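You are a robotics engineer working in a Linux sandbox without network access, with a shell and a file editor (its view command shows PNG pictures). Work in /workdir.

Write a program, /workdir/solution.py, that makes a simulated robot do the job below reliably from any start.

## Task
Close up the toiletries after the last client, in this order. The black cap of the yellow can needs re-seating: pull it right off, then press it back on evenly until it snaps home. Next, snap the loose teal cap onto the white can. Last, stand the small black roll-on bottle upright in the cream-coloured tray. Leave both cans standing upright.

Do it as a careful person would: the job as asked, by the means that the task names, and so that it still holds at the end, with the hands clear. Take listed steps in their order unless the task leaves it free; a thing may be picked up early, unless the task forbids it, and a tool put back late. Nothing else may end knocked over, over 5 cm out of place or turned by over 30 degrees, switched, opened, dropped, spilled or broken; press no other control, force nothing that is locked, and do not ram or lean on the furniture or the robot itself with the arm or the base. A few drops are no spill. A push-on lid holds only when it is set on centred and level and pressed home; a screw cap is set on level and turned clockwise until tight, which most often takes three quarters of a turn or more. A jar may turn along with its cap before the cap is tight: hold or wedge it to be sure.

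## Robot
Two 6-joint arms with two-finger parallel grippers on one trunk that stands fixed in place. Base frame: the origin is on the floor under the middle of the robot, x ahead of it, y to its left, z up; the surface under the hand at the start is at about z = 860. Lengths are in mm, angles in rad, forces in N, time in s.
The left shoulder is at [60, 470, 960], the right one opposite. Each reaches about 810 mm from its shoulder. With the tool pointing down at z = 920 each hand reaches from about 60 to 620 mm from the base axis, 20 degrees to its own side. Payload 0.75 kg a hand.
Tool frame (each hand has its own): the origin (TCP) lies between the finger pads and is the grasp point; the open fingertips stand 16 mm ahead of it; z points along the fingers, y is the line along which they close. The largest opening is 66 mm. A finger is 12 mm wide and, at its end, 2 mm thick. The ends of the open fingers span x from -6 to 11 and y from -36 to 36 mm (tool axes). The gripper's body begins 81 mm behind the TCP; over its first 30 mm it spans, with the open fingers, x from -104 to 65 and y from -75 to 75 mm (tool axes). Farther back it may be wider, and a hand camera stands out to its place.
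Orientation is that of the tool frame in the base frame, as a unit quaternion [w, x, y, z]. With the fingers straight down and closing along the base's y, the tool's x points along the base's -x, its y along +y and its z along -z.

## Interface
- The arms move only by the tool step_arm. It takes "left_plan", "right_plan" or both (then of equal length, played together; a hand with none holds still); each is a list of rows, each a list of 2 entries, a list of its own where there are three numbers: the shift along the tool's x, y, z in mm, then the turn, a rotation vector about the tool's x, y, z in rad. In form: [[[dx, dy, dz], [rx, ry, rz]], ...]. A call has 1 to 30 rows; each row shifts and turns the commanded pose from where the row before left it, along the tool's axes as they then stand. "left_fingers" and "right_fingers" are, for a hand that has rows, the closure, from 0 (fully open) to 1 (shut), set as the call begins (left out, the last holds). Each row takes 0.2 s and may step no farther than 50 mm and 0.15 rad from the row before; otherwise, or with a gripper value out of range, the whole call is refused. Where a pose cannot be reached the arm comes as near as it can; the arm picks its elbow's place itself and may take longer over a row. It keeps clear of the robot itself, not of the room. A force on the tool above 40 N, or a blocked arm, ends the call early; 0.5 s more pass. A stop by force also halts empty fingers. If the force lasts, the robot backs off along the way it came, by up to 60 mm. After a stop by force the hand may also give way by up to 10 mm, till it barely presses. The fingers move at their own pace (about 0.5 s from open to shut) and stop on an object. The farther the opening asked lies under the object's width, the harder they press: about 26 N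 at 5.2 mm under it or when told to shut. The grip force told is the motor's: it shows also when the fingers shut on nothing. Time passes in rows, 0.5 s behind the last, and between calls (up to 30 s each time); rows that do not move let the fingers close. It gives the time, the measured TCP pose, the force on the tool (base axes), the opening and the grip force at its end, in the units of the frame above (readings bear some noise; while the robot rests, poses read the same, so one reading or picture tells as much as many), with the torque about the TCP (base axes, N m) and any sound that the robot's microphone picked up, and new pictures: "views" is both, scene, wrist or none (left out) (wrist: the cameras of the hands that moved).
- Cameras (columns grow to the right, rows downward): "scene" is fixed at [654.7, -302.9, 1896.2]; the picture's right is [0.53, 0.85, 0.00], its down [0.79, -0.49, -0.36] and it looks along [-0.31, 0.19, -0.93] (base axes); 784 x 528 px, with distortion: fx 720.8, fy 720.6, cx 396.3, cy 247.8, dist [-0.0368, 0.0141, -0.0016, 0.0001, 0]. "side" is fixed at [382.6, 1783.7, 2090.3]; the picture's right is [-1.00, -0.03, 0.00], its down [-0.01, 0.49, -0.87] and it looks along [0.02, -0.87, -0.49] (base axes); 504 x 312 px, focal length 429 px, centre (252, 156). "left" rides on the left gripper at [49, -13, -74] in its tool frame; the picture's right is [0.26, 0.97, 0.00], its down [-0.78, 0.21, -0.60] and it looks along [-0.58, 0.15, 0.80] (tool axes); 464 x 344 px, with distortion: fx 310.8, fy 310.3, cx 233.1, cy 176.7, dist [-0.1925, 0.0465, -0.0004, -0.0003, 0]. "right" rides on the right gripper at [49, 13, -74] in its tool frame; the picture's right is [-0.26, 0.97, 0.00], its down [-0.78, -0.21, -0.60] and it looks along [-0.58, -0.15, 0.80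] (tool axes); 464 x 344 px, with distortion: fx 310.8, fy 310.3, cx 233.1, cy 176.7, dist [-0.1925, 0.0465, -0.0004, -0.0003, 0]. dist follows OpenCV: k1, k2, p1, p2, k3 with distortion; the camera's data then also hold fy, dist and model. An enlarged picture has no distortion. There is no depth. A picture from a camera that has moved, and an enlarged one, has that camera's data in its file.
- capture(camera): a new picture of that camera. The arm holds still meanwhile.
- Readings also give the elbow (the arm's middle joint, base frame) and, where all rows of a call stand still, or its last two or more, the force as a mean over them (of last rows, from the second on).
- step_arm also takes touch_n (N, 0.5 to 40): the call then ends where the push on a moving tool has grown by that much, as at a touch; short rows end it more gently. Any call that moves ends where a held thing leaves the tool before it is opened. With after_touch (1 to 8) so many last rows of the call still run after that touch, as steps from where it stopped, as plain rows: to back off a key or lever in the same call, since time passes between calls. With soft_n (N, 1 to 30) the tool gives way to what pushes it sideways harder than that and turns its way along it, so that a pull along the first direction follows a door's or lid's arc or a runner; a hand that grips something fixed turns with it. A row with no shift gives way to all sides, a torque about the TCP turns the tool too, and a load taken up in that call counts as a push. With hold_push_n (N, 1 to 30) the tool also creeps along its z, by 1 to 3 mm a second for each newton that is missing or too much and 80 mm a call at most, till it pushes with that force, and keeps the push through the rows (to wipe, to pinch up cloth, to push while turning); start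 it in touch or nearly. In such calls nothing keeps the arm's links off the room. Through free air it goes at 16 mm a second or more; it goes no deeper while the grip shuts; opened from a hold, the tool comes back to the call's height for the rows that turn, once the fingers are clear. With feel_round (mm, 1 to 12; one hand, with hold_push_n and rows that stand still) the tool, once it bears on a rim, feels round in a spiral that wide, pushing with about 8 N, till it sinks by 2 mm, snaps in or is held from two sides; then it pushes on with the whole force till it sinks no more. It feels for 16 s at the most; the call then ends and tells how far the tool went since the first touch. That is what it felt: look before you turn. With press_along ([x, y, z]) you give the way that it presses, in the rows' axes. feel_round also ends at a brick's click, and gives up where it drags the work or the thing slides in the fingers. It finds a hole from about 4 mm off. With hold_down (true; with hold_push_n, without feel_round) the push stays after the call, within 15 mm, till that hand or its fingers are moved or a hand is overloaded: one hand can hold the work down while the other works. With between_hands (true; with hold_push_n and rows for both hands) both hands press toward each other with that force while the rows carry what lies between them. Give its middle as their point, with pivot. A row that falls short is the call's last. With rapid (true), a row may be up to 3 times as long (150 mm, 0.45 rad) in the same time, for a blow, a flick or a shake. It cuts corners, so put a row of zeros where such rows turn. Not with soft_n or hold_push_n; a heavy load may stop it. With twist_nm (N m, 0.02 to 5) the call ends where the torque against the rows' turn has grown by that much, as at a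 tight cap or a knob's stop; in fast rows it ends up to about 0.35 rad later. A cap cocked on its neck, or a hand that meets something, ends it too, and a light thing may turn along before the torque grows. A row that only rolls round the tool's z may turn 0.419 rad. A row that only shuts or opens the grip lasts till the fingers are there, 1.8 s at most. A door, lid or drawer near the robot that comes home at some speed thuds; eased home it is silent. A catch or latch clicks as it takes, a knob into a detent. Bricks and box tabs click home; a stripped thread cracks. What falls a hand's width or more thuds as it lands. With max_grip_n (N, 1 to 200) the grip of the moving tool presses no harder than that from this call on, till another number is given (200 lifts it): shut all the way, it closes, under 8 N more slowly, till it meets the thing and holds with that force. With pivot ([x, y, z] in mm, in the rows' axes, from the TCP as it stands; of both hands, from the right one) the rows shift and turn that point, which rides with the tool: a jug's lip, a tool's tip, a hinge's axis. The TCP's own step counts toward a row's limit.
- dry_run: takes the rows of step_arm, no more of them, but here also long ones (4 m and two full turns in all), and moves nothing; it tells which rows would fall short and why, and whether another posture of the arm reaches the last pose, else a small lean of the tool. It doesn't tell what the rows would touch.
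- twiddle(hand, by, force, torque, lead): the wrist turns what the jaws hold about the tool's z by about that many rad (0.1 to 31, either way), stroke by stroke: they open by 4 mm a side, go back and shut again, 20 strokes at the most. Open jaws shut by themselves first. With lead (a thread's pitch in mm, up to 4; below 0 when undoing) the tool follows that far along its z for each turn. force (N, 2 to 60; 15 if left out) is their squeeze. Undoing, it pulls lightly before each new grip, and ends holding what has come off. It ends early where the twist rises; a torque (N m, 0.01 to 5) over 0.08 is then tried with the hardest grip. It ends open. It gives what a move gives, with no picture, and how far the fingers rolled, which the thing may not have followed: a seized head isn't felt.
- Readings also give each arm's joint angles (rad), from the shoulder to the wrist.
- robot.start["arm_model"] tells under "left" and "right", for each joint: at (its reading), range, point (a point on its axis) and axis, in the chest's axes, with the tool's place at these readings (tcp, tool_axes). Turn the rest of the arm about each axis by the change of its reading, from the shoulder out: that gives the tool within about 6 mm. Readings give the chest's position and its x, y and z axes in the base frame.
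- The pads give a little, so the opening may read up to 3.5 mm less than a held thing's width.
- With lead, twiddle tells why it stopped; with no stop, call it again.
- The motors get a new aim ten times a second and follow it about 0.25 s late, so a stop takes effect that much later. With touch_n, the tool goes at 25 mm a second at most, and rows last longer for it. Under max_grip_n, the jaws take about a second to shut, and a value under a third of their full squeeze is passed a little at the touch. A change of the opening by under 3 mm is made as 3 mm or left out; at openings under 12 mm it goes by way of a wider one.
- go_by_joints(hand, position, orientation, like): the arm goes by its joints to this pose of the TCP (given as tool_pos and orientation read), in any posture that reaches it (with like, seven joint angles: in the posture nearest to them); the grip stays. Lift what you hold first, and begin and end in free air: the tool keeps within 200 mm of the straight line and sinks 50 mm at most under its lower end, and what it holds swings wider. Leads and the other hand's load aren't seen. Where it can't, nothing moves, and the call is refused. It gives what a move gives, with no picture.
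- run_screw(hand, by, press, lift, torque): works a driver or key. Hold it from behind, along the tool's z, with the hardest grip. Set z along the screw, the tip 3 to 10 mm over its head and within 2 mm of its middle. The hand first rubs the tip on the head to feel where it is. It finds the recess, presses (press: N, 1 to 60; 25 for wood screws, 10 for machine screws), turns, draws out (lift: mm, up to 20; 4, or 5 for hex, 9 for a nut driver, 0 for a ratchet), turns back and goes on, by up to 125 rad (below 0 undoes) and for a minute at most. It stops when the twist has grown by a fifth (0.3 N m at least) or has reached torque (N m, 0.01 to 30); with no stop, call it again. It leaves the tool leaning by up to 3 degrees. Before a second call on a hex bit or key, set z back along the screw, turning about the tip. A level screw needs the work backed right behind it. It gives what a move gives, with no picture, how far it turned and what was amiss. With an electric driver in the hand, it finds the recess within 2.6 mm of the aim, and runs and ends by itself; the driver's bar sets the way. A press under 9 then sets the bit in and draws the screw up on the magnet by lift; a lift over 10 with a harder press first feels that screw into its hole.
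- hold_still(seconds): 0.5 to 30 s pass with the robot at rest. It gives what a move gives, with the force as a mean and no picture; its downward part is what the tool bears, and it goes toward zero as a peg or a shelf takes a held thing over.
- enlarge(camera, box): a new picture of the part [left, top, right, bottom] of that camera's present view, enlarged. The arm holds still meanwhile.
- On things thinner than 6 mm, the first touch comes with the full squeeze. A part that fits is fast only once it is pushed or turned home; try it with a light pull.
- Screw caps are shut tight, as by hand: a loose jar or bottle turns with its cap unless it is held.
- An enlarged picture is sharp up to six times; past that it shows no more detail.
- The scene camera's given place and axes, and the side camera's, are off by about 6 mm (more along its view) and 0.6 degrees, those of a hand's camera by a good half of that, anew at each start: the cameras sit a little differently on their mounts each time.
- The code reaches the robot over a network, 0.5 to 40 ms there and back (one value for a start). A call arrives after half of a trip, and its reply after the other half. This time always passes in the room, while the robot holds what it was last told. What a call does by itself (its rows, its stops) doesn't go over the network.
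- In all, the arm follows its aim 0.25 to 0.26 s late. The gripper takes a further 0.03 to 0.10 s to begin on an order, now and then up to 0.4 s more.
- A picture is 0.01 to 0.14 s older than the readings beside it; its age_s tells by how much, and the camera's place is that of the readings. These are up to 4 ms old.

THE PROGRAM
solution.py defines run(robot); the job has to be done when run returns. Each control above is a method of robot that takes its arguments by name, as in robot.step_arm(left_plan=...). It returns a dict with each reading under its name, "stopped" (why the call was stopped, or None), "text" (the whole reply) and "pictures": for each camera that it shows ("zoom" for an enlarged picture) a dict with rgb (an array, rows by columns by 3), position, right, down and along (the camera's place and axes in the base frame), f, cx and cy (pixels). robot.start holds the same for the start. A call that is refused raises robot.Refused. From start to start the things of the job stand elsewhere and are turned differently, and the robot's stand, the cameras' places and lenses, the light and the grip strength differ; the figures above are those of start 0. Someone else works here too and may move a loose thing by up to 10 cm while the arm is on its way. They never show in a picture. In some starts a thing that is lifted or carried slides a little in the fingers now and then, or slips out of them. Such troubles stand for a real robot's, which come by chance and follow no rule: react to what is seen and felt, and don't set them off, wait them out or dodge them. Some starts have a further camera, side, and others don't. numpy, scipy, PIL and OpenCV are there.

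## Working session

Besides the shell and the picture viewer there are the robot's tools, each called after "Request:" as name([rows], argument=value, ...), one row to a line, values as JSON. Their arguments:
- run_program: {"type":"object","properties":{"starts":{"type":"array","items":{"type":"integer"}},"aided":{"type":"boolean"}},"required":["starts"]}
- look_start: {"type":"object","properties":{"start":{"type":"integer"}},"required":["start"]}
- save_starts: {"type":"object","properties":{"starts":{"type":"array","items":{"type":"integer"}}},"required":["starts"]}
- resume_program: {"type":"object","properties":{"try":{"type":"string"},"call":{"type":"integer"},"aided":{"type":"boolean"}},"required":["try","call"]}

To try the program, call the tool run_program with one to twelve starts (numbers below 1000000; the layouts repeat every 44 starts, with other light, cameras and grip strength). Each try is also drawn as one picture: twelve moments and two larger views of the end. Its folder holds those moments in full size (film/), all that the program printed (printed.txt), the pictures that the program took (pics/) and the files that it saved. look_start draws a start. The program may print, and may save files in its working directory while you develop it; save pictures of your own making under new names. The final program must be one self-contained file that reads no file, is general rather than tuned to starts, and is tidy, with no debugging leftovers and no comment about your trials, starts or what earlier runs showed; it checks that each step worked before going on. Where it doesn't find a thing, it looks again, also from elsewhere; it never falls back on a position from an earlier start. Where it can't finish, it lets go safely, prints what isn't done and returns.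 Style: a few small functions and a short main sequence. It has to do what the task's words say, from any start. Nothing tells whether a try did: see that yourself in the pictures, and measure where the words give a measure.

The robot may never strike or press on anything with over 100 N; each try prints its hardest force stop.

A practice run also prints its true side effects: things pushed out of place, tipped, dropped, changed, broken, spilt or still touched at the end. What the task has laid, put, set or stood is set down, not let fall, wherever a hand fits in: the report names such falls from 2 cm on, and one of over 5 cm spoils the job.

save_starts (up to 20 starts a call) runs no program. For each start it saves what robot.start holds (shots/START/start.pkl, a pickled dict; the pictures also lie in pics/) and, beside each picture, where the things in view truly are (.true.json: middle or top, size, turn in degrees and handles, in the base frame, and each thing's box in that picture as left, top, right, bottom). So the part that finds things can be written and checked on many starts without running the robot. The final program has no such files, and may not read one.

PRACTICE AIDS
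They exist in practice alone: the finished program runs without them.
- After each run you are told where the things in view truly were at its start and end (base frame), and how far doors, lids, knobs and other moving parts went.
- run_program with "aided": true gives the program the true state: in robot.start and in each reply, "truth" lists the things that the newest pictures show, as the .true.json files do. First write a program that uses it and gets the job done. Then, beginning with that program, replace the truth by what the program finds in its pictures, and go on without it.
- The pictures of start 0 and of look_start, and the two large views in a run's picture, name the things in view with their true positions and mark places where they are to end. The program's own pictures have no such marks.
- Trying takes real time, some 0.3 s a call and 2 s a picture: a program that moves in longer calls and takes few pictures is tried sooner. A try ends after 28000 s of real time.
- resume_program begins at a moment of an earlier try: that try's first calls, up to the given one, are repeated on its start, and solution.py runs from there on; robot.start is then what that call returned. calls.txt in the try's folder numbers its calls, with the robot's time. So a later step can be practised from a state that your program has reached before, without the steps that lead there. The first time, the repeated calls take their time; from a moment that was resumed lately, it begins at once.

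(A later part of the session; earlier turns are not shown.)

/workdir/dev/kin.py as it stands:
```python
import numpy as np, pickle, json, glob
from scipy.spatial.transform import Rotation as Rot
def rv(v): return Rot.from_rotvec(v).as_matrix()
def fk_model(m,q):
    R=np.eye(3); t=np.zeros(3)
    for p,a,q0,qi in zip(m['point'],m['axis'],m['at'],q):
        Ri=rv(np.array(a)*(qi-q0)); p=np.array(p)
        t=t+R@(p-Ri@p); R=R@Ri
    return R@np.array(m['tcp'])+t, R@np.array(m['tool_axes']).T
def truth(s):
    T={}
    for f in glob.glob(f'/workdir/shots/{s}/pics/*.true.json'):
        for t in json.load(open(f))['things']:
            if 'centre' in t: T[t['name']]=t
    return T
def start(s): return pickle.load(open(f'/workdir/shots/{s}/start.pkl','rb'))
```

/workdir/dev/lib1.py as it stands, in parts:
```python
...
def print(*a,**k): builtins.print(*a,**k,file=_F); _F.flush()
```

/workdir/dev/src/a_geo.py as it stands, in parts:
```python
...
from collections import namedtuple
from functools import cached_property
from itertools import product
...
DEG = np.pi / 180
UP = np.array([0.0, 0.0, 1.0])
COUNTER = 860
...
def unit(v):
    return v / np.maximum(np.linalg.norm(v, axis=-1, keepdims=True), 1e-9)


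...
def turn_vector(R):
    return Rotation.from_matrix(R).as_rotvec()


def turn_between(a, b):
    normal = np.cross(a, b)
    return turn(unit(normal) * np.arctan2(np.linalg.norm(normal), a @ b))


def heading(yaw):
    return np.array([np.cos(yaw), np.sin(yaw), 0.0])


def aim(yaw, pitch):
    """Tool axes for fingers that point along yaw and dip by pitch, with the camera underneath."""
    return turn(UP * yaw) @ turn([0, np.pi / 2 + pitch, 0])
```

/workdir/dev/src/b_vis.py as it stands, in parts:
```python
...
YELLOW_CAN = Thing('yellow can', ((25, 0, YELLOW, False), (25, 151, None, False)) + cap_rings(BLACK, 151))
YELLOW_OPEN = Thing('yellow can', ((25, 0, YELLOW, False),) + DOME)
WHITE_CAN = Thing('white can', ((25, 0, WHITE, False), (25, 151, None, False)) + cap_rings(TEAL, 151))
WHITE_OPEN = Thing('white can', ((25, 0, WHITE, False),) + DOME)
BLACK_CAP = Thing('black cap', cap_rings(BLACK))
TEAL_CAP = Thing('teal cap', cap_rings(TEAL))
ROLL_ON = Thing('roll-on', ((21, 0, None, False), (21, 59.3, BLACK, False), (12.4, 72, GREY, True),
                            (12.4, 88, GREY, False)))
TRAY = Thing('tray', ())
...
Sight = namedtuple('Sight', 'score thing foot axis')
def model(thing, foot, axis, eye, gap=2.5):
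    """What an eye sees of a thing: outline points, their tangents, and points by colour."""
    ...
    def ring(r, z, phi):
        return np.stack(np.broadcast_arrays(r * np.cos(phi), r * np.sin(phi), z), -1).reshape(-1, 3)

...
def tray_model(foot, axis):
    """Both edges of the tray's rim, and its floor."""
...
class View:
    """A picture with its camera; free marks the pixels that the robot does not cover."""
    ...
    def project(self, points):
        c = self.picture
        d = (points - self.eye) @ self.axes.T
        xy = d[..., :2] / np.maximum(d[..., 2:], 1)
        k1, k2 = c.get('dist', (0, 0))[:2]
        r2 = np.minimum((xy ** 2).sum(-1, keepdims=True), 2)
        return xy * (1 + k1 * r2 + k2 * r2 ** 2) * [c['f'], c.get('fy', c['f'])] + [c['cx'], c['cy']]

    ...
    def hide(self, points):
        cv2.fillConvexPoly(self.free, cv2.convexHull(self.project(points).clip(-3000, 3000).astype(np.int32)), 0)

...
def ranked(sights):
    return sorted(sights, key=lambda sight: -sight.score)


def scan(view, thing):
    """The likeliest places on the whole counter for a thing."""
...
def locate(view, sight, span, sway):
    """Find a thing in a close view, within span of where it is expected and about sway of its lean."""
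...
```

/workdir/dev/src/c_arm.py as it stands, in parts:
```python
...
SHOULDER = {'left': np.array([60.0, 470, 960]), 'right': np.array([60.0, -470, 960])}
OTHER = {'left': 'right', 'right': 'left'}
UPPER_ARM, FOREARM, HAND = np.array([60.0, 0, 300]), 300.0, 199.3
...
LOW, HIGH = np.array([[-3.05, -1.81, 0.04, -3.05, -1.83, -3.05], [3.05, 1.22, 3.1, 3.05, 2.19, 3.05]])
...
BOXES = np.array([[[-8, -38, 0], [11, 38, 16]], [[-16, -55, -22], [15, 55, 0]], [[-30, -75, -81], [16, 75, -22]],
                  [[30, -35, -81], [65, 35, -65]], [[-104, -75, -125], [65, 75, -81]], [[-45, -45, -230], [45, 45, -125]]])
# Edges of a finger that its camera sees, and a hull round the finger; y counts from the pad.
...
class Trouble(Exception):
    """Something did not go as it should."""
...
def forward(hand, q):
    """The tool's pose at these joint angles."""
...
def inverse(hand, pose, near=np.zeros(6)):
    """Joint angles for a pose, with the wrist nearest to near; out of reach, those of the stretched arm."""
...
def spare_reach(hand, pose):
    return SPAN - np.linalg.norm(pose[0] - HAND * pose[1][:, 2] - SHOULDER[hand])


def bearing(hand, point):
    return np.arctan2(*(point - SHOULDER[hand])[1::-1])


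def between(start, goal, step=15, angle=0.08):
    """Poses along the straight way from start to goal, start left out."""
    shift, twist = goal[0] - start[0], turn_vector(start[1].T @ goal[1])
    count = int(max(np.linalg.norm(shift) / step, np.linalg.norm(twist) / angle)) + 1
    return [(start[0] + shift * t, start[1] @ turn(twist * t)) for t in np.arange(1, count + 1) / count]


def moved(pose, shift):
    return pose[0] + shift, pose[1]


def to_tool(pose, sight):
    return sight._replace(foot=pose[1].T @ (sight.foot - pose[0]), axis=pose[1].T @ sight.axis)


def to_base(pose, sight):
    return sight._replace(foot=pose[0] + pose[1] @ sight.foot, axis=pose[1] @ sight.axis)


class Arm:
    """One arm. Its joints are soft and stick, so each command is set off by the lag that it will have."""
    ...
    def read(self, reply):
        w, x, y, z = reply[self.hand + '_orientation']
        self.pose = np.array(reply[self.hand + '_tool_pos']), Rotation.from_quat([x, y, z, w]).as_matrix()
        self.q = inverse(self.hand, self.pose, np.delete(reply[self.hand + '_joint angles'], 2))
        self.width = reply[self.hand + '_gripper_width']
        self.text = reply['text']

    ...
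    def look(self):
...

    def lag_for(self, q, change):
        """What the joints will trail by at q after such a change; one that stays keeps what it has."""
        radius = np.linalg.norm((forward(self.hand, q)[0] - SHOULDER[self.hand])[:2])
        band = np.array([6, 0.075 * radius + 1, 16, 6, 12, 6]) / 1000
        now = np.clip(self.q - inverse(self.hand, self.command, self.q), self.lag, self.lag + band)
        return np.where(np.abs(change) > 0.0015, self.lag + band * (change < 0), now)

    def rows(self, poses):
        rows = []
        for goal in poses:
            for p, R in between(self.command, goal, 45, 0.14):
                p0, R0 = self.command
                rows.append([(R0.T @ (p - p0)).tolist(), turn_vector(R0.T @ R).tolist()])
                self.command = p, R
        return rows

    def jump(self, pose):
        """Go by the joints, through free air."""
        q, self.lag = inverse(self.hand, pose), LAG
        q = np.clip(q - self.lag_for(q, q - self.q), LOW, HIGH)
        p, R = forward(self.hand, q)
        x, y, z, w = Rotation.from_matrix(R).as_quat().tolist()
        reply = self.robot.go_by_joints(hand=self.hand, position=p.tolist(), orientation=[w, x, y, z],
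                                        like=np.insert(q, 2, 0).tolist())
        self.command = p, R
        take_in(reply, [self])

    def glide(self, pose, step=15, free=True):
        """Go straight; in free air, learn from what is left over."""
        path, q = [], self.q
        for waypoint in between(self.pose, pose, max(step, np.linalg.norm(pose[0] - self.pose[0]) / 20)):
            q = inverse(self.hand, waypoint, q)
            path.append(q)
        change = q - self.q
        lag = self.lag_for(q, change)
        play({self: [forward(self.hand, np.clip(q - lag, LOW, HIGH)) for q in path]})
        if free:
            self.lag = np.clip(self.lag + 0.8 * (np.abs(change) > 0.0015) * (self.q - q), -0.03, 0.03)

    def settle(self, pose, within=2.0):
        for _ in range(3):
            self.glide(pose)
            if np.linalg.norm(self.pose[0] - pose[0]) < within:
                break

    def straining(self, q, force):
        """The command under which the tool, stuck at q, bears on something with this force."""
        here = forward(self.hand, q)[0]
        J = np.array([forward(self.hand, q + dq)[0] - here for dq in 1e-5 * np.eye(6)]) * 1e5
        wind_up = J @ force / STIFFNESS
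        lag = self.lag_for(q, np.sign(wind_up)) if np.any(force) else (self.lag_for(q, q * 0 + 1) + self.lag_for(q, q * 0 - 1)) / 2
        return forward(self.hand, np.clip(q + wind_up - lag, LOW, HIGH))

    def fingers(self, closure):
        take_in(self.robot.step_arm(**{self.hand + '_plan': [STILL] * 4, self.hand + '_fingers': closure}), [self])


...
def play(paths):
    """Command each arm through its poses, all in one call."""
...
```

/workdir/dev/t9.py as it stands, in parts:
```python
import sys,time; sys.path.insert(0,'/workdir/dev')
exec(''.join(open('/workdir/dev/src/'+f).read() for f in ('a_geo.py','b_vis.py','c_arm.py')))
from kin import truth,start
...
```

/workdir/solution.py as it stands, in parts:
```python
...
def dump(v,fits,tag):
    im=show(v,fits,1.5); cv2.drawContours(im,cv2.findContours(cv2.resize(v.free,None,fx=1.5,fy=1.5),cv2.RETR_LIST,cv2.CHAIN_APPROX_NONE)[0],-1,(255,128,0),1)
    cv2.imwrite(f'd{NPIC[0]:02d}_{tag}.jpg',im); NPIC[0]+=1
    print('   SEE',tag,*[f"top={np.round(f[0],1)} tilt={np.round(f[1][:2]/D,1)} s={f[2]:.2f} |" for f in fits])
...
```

```bash
cd /workdir/dev/src; python3 - <<'E'
s=open('c_arm.py').read()
s=s.replace("[[30, -35, -81], [65, 35, -65]]","[[30, -35, -81], [60, 35, -67]]")
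a=s.index("    def lag_for("); b=s.index("    def rows(")
s=s[:a]+'''    def band(self, q):
        """How far each joint's command must turn back before the joint follows."""
        radius = np.linalg.norm((forward(self.hand, q)[0] - SHOULDER[self.hand])[:2])
        return np.array([6, 0.075 * radius + 1, 16, 6, 12, 6]) / 1000

    def lag_at(self, q):
        """What the joints will trail by when they come to q; one that stays keeps what it has."""
        band, now = self.band(q), self.q - inverse(self.hand, self.command, self.q)
        return np.where(np.abs(q - self.q) > 0.0015, self.lag + band * (q < self.q), now.clip(self.lag, self.lag + band))

'''+s[b:]
s=s.replace("self.lag_for(q, q - self.q)","self.lag_at(q)")
s=s.replace("""        change = q - self.q
        lag = self.lag_for(q, change)
""","""        lag, moving = self.lag_at(q), np.abs(q - self.q) > 0.0015
""").replace("(np.abs(change) > 0.0015) * (self.q - q)","moving * (self.q - q)")
a=s.index("        lag = self.lag_for(q, np.sign"); b=s.index("        return forward(self.hand, np.clip(q + wind_up")
s=s[:a]+"        lag = self.lag + self.band(q) * (1 - np.tanh(wind_up / 0.003)) / 2\n"+s[b:]
open('c_arm.py','w').write(s)
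E
cat > d_plan.py <<'E'

# ---------------------------------------------------------------- planning

# The fingers hold a thing this high above its foot; they point along yaw and dip by pitch.
Grip = namedtuple('Grip', 'height yaw pitch')
ENOUGH = 30  # a margin beyond which more is no better
SEAT = 151  # the height of a seated cap's rim on its can
# Stops on the way to a pose, as (back, up).
TAKING = (90, 30), (45, 12), (12, 2)
SEATING = (70, 46), (0, 42), (0, 17), (0, 8)
PULLING = (0, 30), (0, 60)


def choose(options, margins):
    """Of (cost, option) pairs the one whose least margin, less its cost, is greatest, with that value."""
    best = -np.inf, None
    for cost, option in sorted(options, key=lambda pair: pair[0]):
        value = ENOUGH - cost
        if value <= best[0]:
            break
        for margin in margins(option):
            value = min(value, margin - cost)
            if value <= best[0]:
                break
        else:
            best = value, option
    return best


def surface(sight):
    if sight.thing is TRAY:
        return tray_model(sight.foot, sight.axis)[0]
    r, z = np.array([ring[:2] for ring in sight.thing.rings], float).T
    heights, phi = np.linspace(0, z[-1], int(z[-1] / 20) + 2)[:, None], np.arange(10) * np.pi / 5
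    r = np.interp(heights, z, r)
    points = np.stack(np.broadcast_arrays(r * np.cos(phi), r * np.sin(phi), heights), -1).reshape(-1, 3)
    return sight.foot + points @ turn_between(UP, sight.axis).T


def room(pose, obstacles, load=None):
    """The least gap between a hand, with its load, and the obstacles or the counter."""
    local = (obstacles - pose[0]) @ pose[1]
    gap = np.linalg.norm(np.maximum(BOXES[:, :1] - local, local - BOXES[:, 1:]).clip(0), axis=2).min()
    if load:
        height = (local - load.foot) @ load.axis
        aside = np.linalg.norm(local - load.foot - height[:, None] * load.axis, axis=1) - load.thing.rings[0][0]
        gap = min(gap, np.hypot(aside.clip(0), np.maximum(-height, height - load.thing.rings[-1][1]).clip(0)).min())
    return min(gap, pose[0][2] + (BOXES[3:] * pose[1][2]).min(1).sum(1).min() - COUNTER + 8)


def margins_along(hand, poses, obstacles, load=None):
    """How far these poses stay from the end of the reach, a straight wrist, the joints' stops and the obstacles."""
    for pose in poses:
        yield 1.5 * spare_reach(hand, pose)
        q = inverse(hand, pose)
        yield 100 * min(abs(q[4]), (q - LOW).min(), (HIGH - q).min())
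        yield room(pose, obstacles, load)


def hold_pose(sight, grip):
    return sight.foot + grip.height * sight.axis, turn_between(UP, sight.axis) @ aim(grip.yaw, grip.pitch)


def place_pose(load, foot, axis, yaw):
    """The pose, pointing along yaw, that stands a load with its foot and axis there."""
    R = aim(yaw, -np.arcsin(load.axis[2]))
    R = turn_between(R @ load.axis, axis) @ R
    return foot - R @ load.foot, R


def short_of(pose, back, up):
    return moved(pose, up * UP - back * unit(pose[1][:, 2] * [1, 1, 0]))


def drawn_back(pose):
    return moved(pose, -70 * pose[1][:, 2])


def plan_grip(hand, sight, height, pitch, stops, obstacles, beside=None):
    """The best way round for a hand at a thing; beside is the yaw of the other hand, if that is there too."""
    def margins(grip):
        if beside is not None:
            yield abs(grip.yaw - beside) / DEG - 60
        pose = hold_pose(sight, grip)
        yield from margins_along(hand, [pose, *(short_of(pose, *stop) for stop in stops)], obstacles)
        yield room(drawn_back(pose), obstacles)
    return choose([(abs(swing) / 6, Grip(height, bearing(hand, sight.foot) + swing * DEG, pitch))
                   for swing in range(-50, 51, 10)], margins)


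def plan_best(options, plan):
    """Of (cost, arguments) pairs the one for which plan gives the best (value, result)."""
    plan = cache(plan)
    value, arguments = choose(options, lambda arguments: [plan(*arguments)[0]])
    return value, plan(*arguments)[1]


def plan_transfer(cell, hands, sight, goal, ways, stops, beside=None):
    """A hand and its grips to take a thing (None if it has it) and to put it at a goal."""
    def plan(hand, height, pitch):
        load, pick, first = cell.arms[hand].load, None, ENOUGH
        if load:
            height, pitch = -load.foot @ load.axis, -np.arcsin(load.axis[2])
        else:
            first, pick = plan_grip(hand, sight, height, pitch, TAKING, cell.obstacles(sight))
        second, place = plan_grip(hand, goal, height, pitch, stops, cell.obstacles(sight, goal), beside)
        return min(first, second) + 0.2 * (max(first, second) - ENOUGH), (cell.arms[hand], pick, place)
    hands = [hand for hand in hands if cell.arms[hand].load] or hands
    return plan_best([(cost, (hand, height, pitch * DEG)) for hand in hands for cost, height, pitch in ways], plan)


def plan_hold(cell, can, plan_work):
    """How one hand takes a can to a spot where the other can work on it, and that one's plan."""
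    obstacles = cell.obstacles(can)
    front = min(sight.foot[0] for sight in cell.seen.values()) + 20
    shifts = [(x, y, 0) for x in range(0, -260, -20) for y in range(-240, 241, 20) if x == 0 or can.foot[0] + x >= front]
    take = cache(lambda hand, height, pitch: plan_grip(hand, can, height, pitch * DEG, TAKING, obstacles))
    work = cache(lambda hand, shift, yaw: plan_work(OTHER[hand], can._replace(foot=can.foot + shift), yaw))

    def grip_at(hand, height, pitch, shift):
        grip = take(hand, height, pitch)[1]
        return grip._replace(yaw=grip.yaw + bearing(hand, can.foot + shift) - bearing(hand, can.foot))

    def margins(option):
        hand, height, pitch, shift, lift = option
        value, grip = take(hand, height, pitch)
        yield value + 8
        there = grip_at(*option[:4])
        yield work(hand, shift, round(there.yaw, 1))[0]
        start, end = hold_pose(can, grip), hold_pose(can._replace(foot=can.foot + shift), there)
        way = [end, *between(moved(start, lift * UP), moved(end, lift * UP), 25, 0.2)]
        yield from margins_along(hand, way, obstacles, to_tool(start, can))

    options = [(np.linalg.norm(shift) / 25 + 2 * any(shift) + abs(pitch - 12) / 6 + (height - 100) / 12 + lift / 10 - 2,
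                (hand, height, pitch, shift, lift))
               for hand in SHOULDER if not cell.arms[hand].load
               for height, pitch, shift, lift in product((100, 120), (0, 6, 12, 18), shifts, (20, 70))]
    value, (hand, height, pitch, shift, lift) = choose(options, margins)
    there = grip_at(hand, height, pitch, shift)
    hold = Hold(cell.arms[hand], take(hand, height, pitch)[1], np.array(shift, float), there.yaw, lift)
    return value, (hold, work(hand, shift, round(there.yaw, 1))[1])


Hold = namedtuple('Hold', 'arm grip shift yaw lift')

E
sed -i 's/from functools import cached_property/from functools import cache, cached_property/' a_geo.py
cat > e_job.py <<'E'

# ---------------------------------------------------------------- the work cell

class Cell:
    """The arms, and where each thing was last seen."""

    def __init__(self, robot):
        self.robot = robot
        self.arms = {hand: Arm(robot, hand) for hand in SHOULDER}
        self.seen = {}

    def obstacles(self, *but):
        names = [sight.thing.name for sight in but if sight]
        return np.vstack([[[0, 0, 0]], *(surface(sight) for name, sight in self.seen.items() if name not in names)])

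    def views(self):
        yield View(self.robot.capture(camera='scene')['pictures']['scene'])

    def survey(self, *wanted):
        """Find things on the counter; each is given as the looks that it may have."""
        views = self.views()
        view = next(views)
        for looks in wanted:
            self.seen.pop(looks[0].name, None)
        for looks in wanted:
            sights = [sight for thing in looks for sight in scan(view, thing)
                      if all(np.linalg.norm(sight.foot - other.foot) > 35
                             for other in self.seen.values() if TRAY not in (thing, other.thing))]
            best = ranked(sights)[0]
            if best.score < 0.27:
                raise Trouble(f'the {looks[0].name} is not to be seen')
            self.seen[best.thing.name] = best


def travel(arm, goal, obstacles):
    """Go through free air, only as high as need be."""
    def raised(pose, z):
        pose = moved(pose, UP * (z - pose[0][2]))
        while spare_reach(arm.hand, pose) < 12:
            pose = moved(pose, -10 * heading(bearing(arm.hand, pose[0])))
        return pose

    def margins(z):
        for q in np.linspace(*(inverse(arm.hand, raised(pose, z)) for pose in (arm.pose, goal)), 12):
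            yield room(forward(arm.hand, q), obstacles, arm.load) - 8
    z = choose([(lift / 20, max(arm.pose[0][2], goal[0][2]) + lift) for lift in range(0, 200, 30)], margins)[1]
    for pose in (raised(arm.pose, z), raised(goal, z)):
        if min(np.linalg.norm(pose[0] - end[0]) for end in (arm.pose, goal)) > 20:
            arm.jump(pose)
    arm.jump(goal)


def park(cell, arm):
    """Fold an arm in over the robot's base, out of the scene camera's way."""
    R = aim(-np.sign(SHOULDER[arm.hand][1]) * np.pi / 2, -np.arcsin(arm.load.axis[2]) if arm.load else np.pi / 2)
    p = SHOULDER[arm.hand] + 250 * R[:, 2] * [1, 1, 0] / max(np.linalg.norm(R[:2, 2]), 1e-9)
    p = SHOULDER[arm.hand] - 250 * np.cross(R[:, 1], -UP) + HAND * R[:, 2] * [1, 1, 0] + 190 * UP
    if np.linalg.norm(arm.pose[0] - p) > 50:
        travel(arm, (p, R), cell.obstacles(arm.load))


def take(cell, arm, sight, grip):
    """Close in on a thing by the hand's camera and grip it; gives its place as this arm reckons it."""
    travel(arm, short_of(hold_pose(sight, grip), *TAKING[0]), cell.obstacles())
    seen = sight
    for stop, span, sway in zip(TAKING, (45, 12, 7), (0.06, 0.01, 0.003)):
        if stop is not TAKING[0]:
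            arm.glide(short_of(hold_pose(seen, grip), *stop))
        seen = locate(arm.look(), seen, span, sway)
        if seen.score < 0.45:
            raise Trouble(f'the {sight.thing.name} is not where it was')
    arm.settle(hold_pose(seen, grip))
    arm.fingers(1)
    if abs(arm.width - 2 * sight.thing.rings[0][0]) > 8:
        raise Trouble(f'the fingers missed the {sight.thing.name}')
    arm.load = to_tool(arm.pose, seen)
    check_load(arm, arm.look(), 0.003)
    return to_base(arm.pose, arm.load)


def check_load(arm, view, sway):
    seen = locate(view, to_base(arm.pose, arm.load), 12, sway)
    if seen.score > 0.45:
        arm.load = to_tool(arm.pose, seen)


def touch_down(arm, pose):
    """Lower the load to a pose, and on until something bears it."""
    arm.glide(moved(pose, 8 * UP))
    for depth in (10, 20, 30):
        arm.glide(moved(pose, -depth * UP), step=5, free=False)
        if arm.pose[0][2] > pose[0][2] - depth + 5:
            arm.aloft = False
            return relax(arm)
    raise Trouble(f'nothing bears the {arm.load.thing.name}')


def relax(arm):
    play({arm: [arm.straining(arm.q, 0 * UP)]})


def release(arm):
    relax(arm)
    arm.load = None
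    arm.fingers(0)
    arm.glide(drawn_back(arm.pose))


def shift_can(arm, foot, yaw, lift):
    """Carry the held can, low and upright, to stand at foot."""
    axis = to_base(arm.pose, arm.load).axis
    arm.aloft = True
    arm.glide(moved(arm.pose, lift * UP))
    arm.glide(place_pose(arm.load, foot + lift * UP, axis, yaw))
    touch_down(arm, place_pose(arm.load, foot, axis, yaw))


def pull_off(arm, holder):
    """Pull ever harder, while the holder bears down as hard, and lift the cap well clear."""
    start, q, held = arm.pose, arm.q, holder.q
    arm.aloft = True
    for force in range(3, 37, 3):
        play({arm: [arm.straining(q, force * UP)] * 2, holder: [holder.straining(held, -(force + 3) * UP)] * 2})
        if 'pop' in arm.text or arm.pose[0][2] > start[0][2] + 15:
            break
    else:
        arm.aloft = False
        raise Trouble('the cap does not come off')
    play({holder: [holder.straining(held, -4 * UP)]})
    arm.glide(moved(start, PULLING[-1][1] * UP))


def seat(arm, can, yaw, stops):
    """Bring the held cap down on a can by the hand's camera, and press until it snaps."""
    def pose(back, up):
        return short_of(place_pose(arm.load, can.foot + SEAT * can.axis, can.axis, yaw), back, up)
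    for back, up in stops:
        arm.settle(pose(back, up), 3 if up < 30 else 20)
        if not back and up > 30:
            continue
        view = arm.look()
        check_load(arm, view, 0.01)
        view.hide(surface(to_base(arm.pose, arm.load)))
        seen = locate(view, can, *((45, 0.06) if back else (8, 0.002)))
        if seen.score > 0.45:
            can = seen
        elif back:
            raise Trouble(f'the {can.thing.name} is not where it was')
    home = pose(0, 0)
    arm.glide(home, step=5, free=False)
    q = inverse(arm.hand, home, arm.q)
    for force in range(3, 34, 3):
        play({arm: [arm.straining(q, -force * UP)] * 2})
        if 'snap' in arm.text:
            arm.aloft = False
            return
    arm.aloft = False
    raise Trouble('the cap does not snap home')


# ---------------------------------------------------------------- the job

CAP_WAYS = [(abs(pitch - 42) / 5 + (height - 25), height, pitch) for height in (25, 28) for pitch in (30, 34, 38, 42, 48, 54)]
BOTTLE_WAYS = [(abs(pitch - 60) / 5, 46, pitch) for pitch in range(40, 81, 10)]


def on_top(can):
    return can._replace(foot=can.foot + SEAT * can.axis)


def reseat_black_cap(cell):
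    can = cell.seen['yellow can']

    def plan_work(hand, can, beside):
        return plan_best([(cost, (pitch * DEG,)) for cost, height, pitch in CAP_WAYS if height == 25],
                         lambda pitch: plan_grip(hand, on_top(can), 24, pitch, TAKING + PULLING, cell.obstacles(can), beside))
    value, (hold, grip) = plan_hold(cell, can, plan_work)
    holder, arm = hold.arm, cell.arms[OTHER[hold.arm.hand]]
    home = take(cell, holder, can, hold.grip).foot
    if hold.shift.any():
        shift_can(holder, home + hold.shift, hold.yaw, hold.lift)
    cell.seen['yellow can'] = there = can._replace(foot=can.foot + hold.shift)
    seen = take(cell, arm, there, grip._replace(height=SEAT + grip.height))
    arm.load = to_tool(arm.pose, on_top(seen)._replace(thing=BLACK_CAP))
    pull_off(arm, holder)
    seat(arm, seen._replace(thing=YELLOW_OPEN), grip.yaw, SEATING[2:])
    release(arm)
    park(cell, arm)
    if hold.shift.any():
        shift_can(holder, home, hold.grip.yaw, hold.lift)
    cell.seen['yellow can'] = can
    release(holder)
    park(cell, holder)


def fit_teal_cap(cell):
    can, cap = cell.seen['white can'], cell.seen['teal cap']
    value, (arm, pick, place) = plan_transfer(cell, SHOULDER, cap, on_top(can), CAP_WAYS, SEATING)
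    seen = take(cell, arm, cap, pick)
    arm.aloft = True
    arm.glide(moved(arm.pose, 40 * UP))
    del cell.seen['teal cap']
    can = can._replace(foot=can.foot + seen.foot - cap.foot)
    travel(arm, short_of(place_pose(arm.load, on_top(can).foot, UP, place.yaw), *SEATING[0]), cell.obstacles())
    seat(arm, can, place.yaw, SEATING)
    release(arm)
    cell.seen['white can'] = cell.seen['white can']._replace(thing=WHITE_CAN)
    park(cell, arm)


def stow_roll_on(cell):
    bottle, tray = cell.seen['roll-on'], cell.seen['tray']
    goal = bottle._replace(foot=tray.foot + 4 * UP)
    value, (arm, pick, place) = plan_transfer(cell, SHOULDER, bottle, goal, BOTTLE_WAYS, ((0, 35), (0, 70)))
    seen = take(cell, arm, bottle, pick)
    arm.aloft = True
    arm.glide(moved(arm.pose, 70 * UP))
    del cell.seen['roll-on']
    foot = goal.foot + seen.foot - bottle.foot
    travel(arm, place_pose(arm.load, foot + 70 * UP, seen.axis, place.yaw), cell.obstacles())
    check_load(arm, arm.look(), 0.05)
    touch_down(arm, place_pose(arm.load, foot, seen.axis, place.yaw))
    release(arm)
    cell.seen['roll-on'] = goal
    park(cell, arm)


def run(robot):
    cell = Cell(robot)
    for arm in cell.arms.values():
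        park(cell, arm)
    cell.survey((YELLOW_CAN,), (TEAL_CAP,), (TRAY,), (ROLL_ON,), (WHITE_OPEN,))
    reseat_black_cap(cell)
    cell.survey((YELLOW_CAN,), (TEAL_CAP,), (TRAY,), (ROLL_ON,), (WHITE_OPEN,))
    fit_teal_cap(cell)
    cell.survey((YELLOW_CAN,), (WHITE_CAN,), (TRAY,), (ROLL_ON,))
    stow_roll_on(cell)
    cell.survey((YELLOW_CAN,), (WHITE_CAN,), (TRAY,), (ROLL_ON,))
E
python3 - <<'E'
s=open('/workdir/dev/src/e_job.py').read()
s=s.replace("""    R = aim(-np.sign(SHOULDER[arm.hand][1]) * np.pi / 2, -np.arcsin(arm.load.axis[2]) if arm.load else np.pi / 2)
    p = SHOULDER[arm.hand] + 250 * R[:, 2] * [1, 1, 0] / max(np.linalg.norm(R[:2, 2]), 1e-9)
    p = SHOULDER[arm.hand] - 250 * np.cross(R[:, 1], -UP) + HAND * R[:, 2] * [1, 1, 0] + 190 * UP
""","""    yaw, pitch = bearing(arm.hand, SHOULDER[OTHER[arm.hand]]), -np.arcsin(arm.load.axis[2]) if arm.load else np.pi / 2
    p, R = SHOULDER[arm.hand] + (250 + HAND * np.cos(pitch)) * heading(yaw) + 190 * UP, aim(yaw, pitch)
""")
open('/workdir/dev/src/e_job.py','w').write(s)
E
cat > /workdir/dev/t10.py <<'E'
import sys,time,types; sys.path.insert(0,'/workdir/dev')
exec(''.join(open('/workdir/dev/src/'+f).read() for f in ('a_geo.py','b_vis.py','c_arm.py','d_plan.py','e_job.py')))
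from kin import truth,start
np.set_printoptions(precision=0,suppress=True,linewidth=200)
FIX={14:{'dry shampoo cap':(440,130)},21:{'dry shampoo cap':(440,130)},20:{'sorting tray':(636,-201)}}
def mk(s):
    T=truth(s); c=Cell.__new__(Cell); c.arms={h:types.SimpleNamespace(hand=h,load=None) for h in SHOULDER}; c.seen={}
    for n,th in (('mousse can',YELLOW_CAN),('dry shampoo can',WHITE_OPEN),('dry shampoo cap',TEAL_CAP),('roll on bottle',ROLL_ON),('sorting tray',TRAY)):
        t=T.get(n) or dict(centre=FIX[s][n],yaw=20)
        c.seen[th.name]=Sight(1,th,np.r_[t['centre'][:2],860.],heading(t['yaw']*DEG) if th is TRAY else UP)
    return c
def g(hand,foot,grip): return f'h{grip.height:.0f} p{grip.pitch/DEG:.0f} s{(grip.yaw-bearing(hand,foot))/DEG:.0f}'
if __name__=='__main__':
  for s in range(int(sys.argv[1]),44,2):
    cell=mk(s); can=cell.seen['yellow can']; t0=time.time()
    def plan_work(hand, can, beside):
        return plan_best([(cost, (pitch * DEG,)) for cost, height, pitch in CAP_WAYS if height == 25],
                         lambda pitch: plan_grip(hand, on_top(can), 24, pitch, TAKING + PULLING, cell.obstacles(can), beside))
    v,(h,grip)=plan_hold(cell,can,plan_work)
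    o=f'{s:2d} {time.time()-t0:4.1f}s Y {v:3.0f} {h.arm.hand[0]} {g(h.arm.hand,can.foot,h.grip)} {h.shift[:2]} l{h.lift} {g(OTHER[h.arm.hand],can.foot+h.shift,grip)}'
    can, cap = cell.seen['white can'], cell.seen['teal cap']
    v,(arm,pick,place)=plan_transfer(cell, SHOULDER, cap, on_top(can), CAP_WAYS, SEATING)
    o+=f' | T {v:3.0f} {arm.hand[0]} {g(arm.hand,cap.foot,pick)} {g(arm.hand,can.foot,place)}'
    bottle, tray = cell.seen['roll-on'], cell.seen['tray']; goal = bottle._replace(foot=tray.foot + 4 * UP)
    v,(arm,pick,place)=plan_transfer(cell, SHOULDER, bottle, goal, BOTTLE_WAYS, ((0, 35), (0, 70)))
    o+=f' | R {v:3.0f} {arm.hand[0]} {g(arm.hand,bottle.foot,pick)} {g(arm.hand,goal.foot,place)}'
    print(o,flush=True)
E
cd /workdir/dev; export OMP_NUM_THREADS=1 OPENBLAS_NUM_THREADS=1; (timeout 500 python3 t10.py 0 >/tmp/a0 & timeout 500 python3 t10.py 1 > /tmp/a1; wait); sort -n /tmp/a0 /tmp/a1
```

```text
 0  5.9s Y  21 l h120 p18 s10 [-20.   0.] l20 h24 p42 s20 | T  27 l h25 p42 s-20 h25 p42 s0 | R  22 r h46 p80 s0 h46 p80 s20
 1 12.4s Y  21 l h120 p12 s10 [0. 0.] l20 h24 p42 s20 | T  27 l h25 p42 s-20 h25 p42 s0 | R  24 r h46 p60 s30 h46 p60 s0
 2  5.1s Y  24 r h100 p18 s-10 [-80.   0.] l20 h24 p42 s0 | T  27 l h25 p42 s-20 h25 p42 s0 | R  25 r h46 p80 s0 h46 p80 s0
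 3  0.2s Y  27 r h120 p12 s0 [0. 0.] l20 h24 p42 s0 | T  27 l h25 p42 s-20 h25 p42 s0 | R  11 r h46 p60 s50 h46 p60 s20
 4  0.1s Y  30 r h100 p12 s0 [0. 0.] l20 h24 p42 s0 | T  22 l h25 p38 s-10 h25 p38 s-40 | R  24 r h46 p80 s0 h46 p80 s10
 5 11.0s Y  22 r h120 p12 s0 [-80.  80.] l20 h24 p42 s0 | T  27 l h25 p42 s-20 h25 p42 s0 | R  21 r h46 p70 s0 h46 p70 s-30
 6  0.1s Y  29 l h100 p12 s0 [0. 0.] l20 h24 p38 s0 | T  27 l h25 p42 s-20 h25 p42 s0 | R  14 r h46 p60 s50 h46 p60 s20
 7  7.9s Y  20 r h120 p12 s0 [-100.  120.] l20 h24 p42 s0 | T  10 l h25 p30 s0 h25 p30 s0 | R  24 r h46 p80 s0 h46 p80 s-10
 8  0.1s Y  28 r h100 p12 s0 [0. 0.] l20 h24 p42 s10 | T  27 l h25 p42 s-20 h25 p42 s0 | R  26 r h46 p80 s0 h46 p80 s0
 9 28.1s Y  18 r h120 p12 s0 [-160.    0.] l20 h24 p42 s10 | T  27 l h25 p42 s-20 h25 p42 s0 | R  25 r h46 p80 s0 h46 p80 s0
10  4.1s Y  22 r h120 p12 s0 [-100.    0.] l20 h24 p42 s0 | T  27 l h25 p42 s-20 h25 p42 s0 | R  23 r h46 p80 s0 h46 p80 s20
11  0.1s Y  29 l h100 p6 s0 [0. 0.] l20 h24 p42 s0 | T  27 l h25 p42 s-20 h25 p42 s0 | R  22 r h46 p70 s30 h46 p70 s0
12  6.6s Y  23 r h100 p12 s0 [-120.   60.] l20 h24 p42 s0 | T  27 l h25 p42 s-20 h25 p42 s0 | R  20 r h46 p80 s0 h46 p80 s0
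13  2.9s Y  24 r h100 p18 s30 [-80. -20.] l20 h24 p42 s0 | T  23 l h25 p42 s-20 h25 p42 s-30 | R  26 r h46 p70 s0 h46 p70 s0
14  0.8s Y  25 l h100 p12 s30 [0. 0.] l20 h24 p42 s30 | T  27 l h25 p42 s-20 h25 p42 s0 | R  26 r h46 p80 s0 h46 p80 s0
15  2.7s Y  25 l h100 p12 s20 [0. 0.] l20 h24 p42 s30 | T  27 l h25 p42 s-20 h25 p42 s0 | R  20 r h46 p80 s0 h46 p80 s0
16  0.2s Y  27 l h100 p12 s20 [0. 0.] l20 h24 p42 s20 | T  27 l h25 p42 s-20 h25 p42 s0 | R  17 r h46 p60 s50 h46 p60 s0
17 10.9s Y  22 l h100 p0 s0 [-20.  20.] l20 h24 p38 s10 | T  27 l h25 p42 s-20 h25 p42 s0 | R  17 r h46 p60 s0 h46 p60 s40
18  1.2s Y  26 r h100 p18 s0 [-20.  20.] l20 h24 p42 s0 | T  21 l h25 p38 s-10 h25 p38 s-20 | R  23 r h46 p70 s0 h46 p70 s20
19  0.0s Y  30 l h100 p12 s10 [0. 0.] l20 h24 p42 s0 | T  27 l h25 p42 s-20 h25 p42 s0 | R  24 r h46 p80 s0 h46 p80 s10
20  3.6s Y   7 r h120 p0 s0 [-40.   0.] l20 h24 p34 s0 | T  27 l h25 p42 s-20 h25 p42 s0 | R  24 r h46 p60 s0 h46 p60 s0
21 16.1s Y  18 r h120 p12 s10 [-160.   20.] l20 h24 p38 s0 | T  27 l h25 p42 s-20 h25 p42 s0 | R  19 r h46 p80 s0 h46 p80 s40
22  0.1s Y  29 l h100 p18 s-20 [0. 0.] l20 h24 p42 s0 | T  27 l h25 p42 s20 h25 p42 s0 | R  -2 r h46 p60 s50 h46 p60 s30
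23 25.7s Y   7 r h120 p12 s0 [-160.   80.] l70 h24 p42 s10 | T  27 l h25 p42 s-20 h25 p42 s0 | R  16 r h46 p60 s50 h46 p60 s-10
24  0.1s Y  29 l h100 p6 s0 [0. 0.] l20 h24 p42 s0 | T  27 l h25 p42 s-20 h25 p42 s0 | R  19 r h46 p80 s0 h46 p80 s0
25  0.8s Y  24 l h100 p12 s30 [0. 0.] l20 h24 p42 s20 | T  27 l h25 p42 s-20 h25 p42 s0 | R   2 r h46 p60 s50 h46 p60 s30
26  0.0s Y  30 l h100 p12 s10 [0. 0.] l20 h24 p42 s0 | T  27 l h25 p42 s-20 h25 p42 s0 | R  26 r h46 p80 s0 h46 p80 s0
27  0.0s Y  29 l h100 p6 s0 [0. 0.] l20 h24 p42 s0 | T  27 l h25 p42 s-20 h25 p42 s0 | R  26 r h46 p80 s0 h46 p80 s0
28 26.0s Y  13 r h120 p12 s30 [-160.  -40.] l70 h24 p38 s0 | T  27 l h25 p42 s-20 h25 p42 s0 | R  24 r h46 p80 s0 h46 p80 s-10
29  0.1s Y  29 l h100 p6 s0 [0. 0.] l20 h24 p42 s0 | T  27 l h25 p42 s-20 h25 p42 s0 | R  24 r h46 p70 s0 h46 p70 s10
30  0.4s Y  27 r h100 p12 s0 [-20.   0.] l20 h24 p42 s0 | T  26 l h25 p42 s-20 h25 p42 s-10 | R  26 r h46 p80 s0 h46 p80 s0
31  5.3s Y  24 r h120 p12 s0 [-20.   0.] l20 h24 p42 s0 | T  27 l h25 p42 s-20 h25 p42 s0 | R   7 r h46 p60 s20 h46 p60 s-10
32 16.7s Y  17 r h120 p12 s0 [-120.  100.] l20 h24 p42 s10 | T  27 l h25 p42 s-20 h25 p42 s0 | R  24 r h46 p80 s0 h46 p80 s-10
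33  2.7s Y  22 r h120 p18 s20 [-60. -40.] l20 h24 p42 s0 | T  24 l h25 p42 s-20 h25 p42 s-30 | R  26 r h46 p80 s0 h46 p80 s0
34 15.0s Y  20 r h120 p12 s-10 [-120.  -40.] l20 h24 p42 s0 | T  27 l h25 p42 s-20 h25 p42 s0 | R  26 r h46 p80 s0 h46 p80 s0
35 11.8s Y  20 r h120 p12 s0 [-100.  120.] l20 h24 p42 s0 | T  23 l h25 p38 s-10 h25 p38 s0 | R  22 r h46 p80 s0 h46 p80 s-20
36  9.3s Y  17 r h120 p12 s0 [-160.  100.] l20 h24 p42 s0 | T  27 l h25 p42 s-20 h25 p42 s0 | R  24 r h46 p80 s10 h46 p80 s0
37  6.2s Y  22 r h120 p12 s10 [-100.    0.] l20 h24 p42 s0 | T  27 l h25 p42 s-20 h25 p42 s0 | R  18 r h46 p70 s0 h46 p70 s0
38  0.1s Y  29 l h100 p18 s10 [0. 0.] l20 h24 p42 s0 | T  27 l h25 p42 s-20 h25 p42 s0 | R  23 r h46 p80 s0 h46 p80 s0
39  2.7s Y  24 r h120 p12 s0 [-60.  20.] l20 h24 p42 s0 | T  26 l h25 p42 s-20 h25 p42 s-10 | R  21 r h46 p70 s0 h46 p70 s30
40 15.5s Y  21 r h120 p12 s0 [-100.    0.] l20 h24 p42 s10 | T  27 l h25 p42 s-20 h25 p42 s0 | R  25 r h46 p80 s0 h46 p80 s0
41 19.5s Y  20 l h120 p12 s-40 [0. 0.] l20 h24 p42 s0 | T  27 l h25 p42 s-20 h25 p42 s0 | R  25 r h46 p70 s0 h46 p70 s10
42  8.0s Y  11 r h120 p12 s0 [-140.  -20.] l70 h24 p34 s0 | T  27 l h25 p42 s-20 h25 p42 s0 | R  23 r h46 p70 s0 h46 p70 s20
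43  1.4s Y  25 l h100 p6 s0 [-40.  20.] l20 h24 p42 s0 | T  27 l h25 p42 s-20 h25 p42 s0 | R  26 r h46 p80 s0 h46 p80 s0
```

```bash
cd /workdir/dev/src; sed -i 's/for swing in range(-50, 51, 10)\]/for swing in range(-90, 91, 10)]/; s/(abs(swing) \/ 6, Grip/(abs(swing) * (0.03 + 0.15 * np.cos(pitch)), Grip/' d_plan.py
sed -i 's/BOTTLE_WAYS = .*/BOTTLE_WAYS = [(abs(pitch - 65) \/ 8, 48, pitch) for pitch in range(40, 91, 10)]/' e_job.py
cat > z_dev.py <<'E'


# ======== dev logging
import builtins, time, traceback, sys
np.set_printoptions(precision=1, suppress=True, linewidth=220)
_F = open('out.txt', 'w'); _N = [0, 0]; _TRUTH = {}
def log(*a): builtins.print(*a, file=_F); _F.flush()
def print(*a): builtins.print(*a); log('PRINT', *a)
_STD = ('clock', 'left_', 'right_', 'chest', 'left joints', 'right joints')
_NAMES = {'mousse can': 'Y', 'mousse cap': 'Bc', 'dry shampoo can': 'W', 'dry shampoo cap': 'Tc', 'roll on bottle': 'Ro', 'sorting tray': 'Tr'}
def _truth(r):
    o = []
    for t in r.get('truth') or []:
        if t['name'] in _NAMES and 'centre' in t:
            s = f"{_NAMES[t['name']]}({t['centre'][0]:.0f},{t['centre'][1]:.0f},z{t['foot_top_z'][0]:.0f},t{t['tilt']})"
            if _TRUTH.get(t['name']) != s: o.append(s)
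            _TRUTH[t['name']] = s
    if o: log('      TRUE', *o)
class _Robot:
    def __init__(s, r): s.r = r; s.start = r.start; s.Refused = r.Refused; _truth(r.start)
    def __getattr__(s, name):
        def call(**kw):
            fr = [f.name for f in traceback.extract_stack()[:-1] if f.name not in ('play', '<module>', 'run', 'call')]
            r = getattr(s.r, name)(**kw); _N[0] += 1
            if name in ('capture', 'enlarge'):
                _truth(r); return r
            hs = [h for h in SHOULDER if h + '_plan' in kw or kw.get('hand') == h]
            x = [l[:200] for l in r['text'].split('\n') if not l.startswith(_STD)]
            log(f"{_N[0]:3d} {'.'.join(fr[-2:])[-22:]:22s} t={r['clock']:.0f}", *[f"{h[0]} {np.array(r[h+'_tool_pos'])} q5={r[h+'_joint angles'][5]:.2f} F={np.array(r[h+'_force']).round()} w={r[h+'_gripper_width']}" for h in hs], *x)
            return r
        return call
_locate = locate
def locate(view, sight, span, sway):
    s = _locate(view, sight, span, sway)
    im = cv2.resize(view.picture['rgb'][:, :, ::-1], None, fx=1.5, fy=1.5)
    cv2.drawContours(im, cv2.findContours(cv2.resize(view.free, None, fx=1.5, fy=1.5), cv2.RETR_LIST, cv2.CHAIN_APPROX_NONE)[0], -1, (255, 128, 0), 1)
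    for g, c in ((sight, (0, 0, 255)), (s, (0, 255, 0))):
        for p in view.project(model(g.thing, g.foot, g.axis, view.eye)[0])[::2 if g is sight else 1]: cv2.circle(im, (int(p[0] * 1.5), int(p[1] * 1.5)), 1, c, -1)
    cv2.putText(im, f'{_N[0]} {s.thing.name} {s.score:.2f}', (5, 505), 0, 0.8, (0, 255, 255), 2)
    cv2.imwrite(f'd{_N[1]:02d}.jpg', im)
    import pickle; pickle.dump((view.picture, view.beige, view.free, tuple(sight.thing), sight.foot, sight.axis, span, sway), open(f'v{_N[1]:02d}.pkl', 'wb'))
    log(f'      SEE d{_N[1]:02d} {s.thing.name} s={s.score:.2f} top={s.foot + s.axis * (s.thing.rings[-1][1] - 25)} d={s.foot - sight.foot + (s.axis - sight.axis) * (s.thing.rings[-1][1] - 25)} tilt={s.axis[:2] / DEG}'); _N[1] += 1
    return s
_survey = Cell.survey
def _s(self, *a, **k):
    try: return _survey(self, *a, **k)
    finally: log('   SURVEY', *[f'{n}{"*" if len(s.thing.rings) == 5 and s.thing.rings[1][1] == 151 else ""} {s.foot[:2].round()} {s.score:.2f} |' for n, s in self.seen.items()])
Cell.survey = _s
_glide = Arm.glide
def _g(self, pose, *a, **k):
    _glide(self, pose, *a, **k); _F.seek(_F.tell() - 1); log(f' e={self.pose[0] - pose[0]} r={np.linalg.norm(turn_vector(self.pose[1].T @ pose[1])) / DEG:.1f}')
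Arm.glide = _g
_jump = Arm.jump
def _j(self, pose, *a, **k):
    _jump(self, pose, *a, **k); _F.seek(_F.tell() - 1); log(f' e={self.pose[0] - pose[0]}')
Arm.jump = _j
_hold, _transfer = plan_hold, plan_transfer
def _fmt(x):
    if isinstance(x, Grip): return f'h{x.height:.0f}/y{x.yaw / DEG:.0f}/p{x.pitch / DEG:.0f}'
    if isinstance(x, Arm): return x.hand
    if isinstance(x, tuple): return '(' + ' '.join(map(_fmt, x)) + ')'
    return f'{x:.1f}' if isinstance(x, float) else str(x)
def plan_hold(*a, **k):
    r = _hold(*a, **k); log('   PLAN hold', _fmt(r)); return r
def plan_transfer(*a, **k):
    r = _transfer(*a, **k)
    if len(a) < 7: log('   PLAN transfer', _fmt(r))
    return r
_run = run
def run(robot):
    t0 = time.process_time()
    try: _run(_Robot(robot))
    except Exception as e:
        log(traceback.format_exc()); builtins.print('CRASH', repr(e))
    log('cpu', round(time.process_time() - t0))
E
cat > /workdir/dev/build.sh <<'E'
#!/bin/bash
cd /workdir/dev/src; cat a_geo.py b_vis.py c_arm.py d_plan.py e_job.py > ../../solution.py
if [ "$1" = dev ]; then cat z_dev.py >> ../../solution.py; fi
python3 -m py_compile ../../solution.py; rm -rf ../../__pycache__; wc -l ../../solution.py
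E
chmod +x /workdir/dev/build.sh; /workdir/dev/build.sh dev
```

```text
946 ../../solution.py
```

Request:
run_program(starts=[2], aided=true)

```text
start 2: the program ran to its end; ended at 91 s after 69 calls; force stops 0; side effects: dry shampoo/cap is still touched; picture: runs/011_start2/film.png
truly, at the start (base frame, mm): mousse can middle [511.0, -78.0, 950.0], turned 68.0 degrees; dry shampoo can middle [506.0, 45.0, 950.0], turned 116.0 degrees; roll on bottle middle [262.0, -512.0, 904.0], turned -151.0 degrees; sorting tray top [496.0, -322.0, 864.0], turned -178.0 degrees; mousse cap middle [511.0, -78.0, 1035.0], turned 68.0 degrees; sorting tray middle [496.0, -322.0, 882.0], turned -178.0 degrees; pumice stone middle [580.0, 590.0, 872.0], turned -75.0 degrees; teal gel nail stand middle [580.0, 350.0, 873.0], turned -90.0 degrees; dry shampoo cap middle [390.0, 130.0, 884.0], turned -90.0 degrees; red gel nail stand middle [630.0, 450.0, 873.0], turned -90.0 degrees
truly, at the end (base frame, mm): mousse can middle [495.0, -75.0, 950.0], turned 86.0 degrees; dry shampoo can middle [506.0, 45.0, 950.0], turned 116.0 degrees; roll on bottle middle [262.0, -512.0, 904.0], turned -151.0 degrees; sorting tray top [496.0, -322.0, 864.0], turned -178.0 degrees; dry shampoo cap middle [390.0, 130.0, 924.0], turned -91.0 degrees; wax tin middle [620.0, 150.0, 895.0], turned -90.0 degrees; nail polish bottle middle [610.0, 250.0, 896.0], turned -70.0 degrees; mousse cap middle [495.0, -75.0, 1035.0], turned 86.0 degrees; rechargeable battery middle [630.0, -12.0, 885.0], turned -90.0 degrees; rechargeable battery middle [650.0, 20.0, 885.0], turned -90.0 degrees; teal gel nail stand middle [580.0, 350.0, 873.0], turned -90.0 degrees; battery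 drawer middle [557.0, 180.0, 672.0], slid to 0.0 (shut 0.0, open 400.0); rechargeable battery middle [650.0, -44.0, 885.0], turned -90.0 degrees; nail polish bottle middle [670.0, 270.0, 896.0], turned -90.0 degrees; rechargeable battery middle [630.0, -76.0, 885.0], turned -90.0 degrees; wax warmer dial middle [723.0, 140.0, 903.0], turned to 0.0 degrees (shut 0.0, open 240.0)
truly, parts that move: battery charger switch turns from 0 (shut) to 20 (open) degrees: 0 at the start, 0 to 0 on the way, 0 at the end; wax warmer dial turns from 0 (shut) to 240 (open) degrees: 0 at the start, 0 to 0 on the way, 0 at the end; battery drawer slides from 0 (shut) to 400 (open) mm: 0 at the start, 0 to 0 on the way, 0 at the end
CRASH Refused('it found no way there; nothing moved')
```

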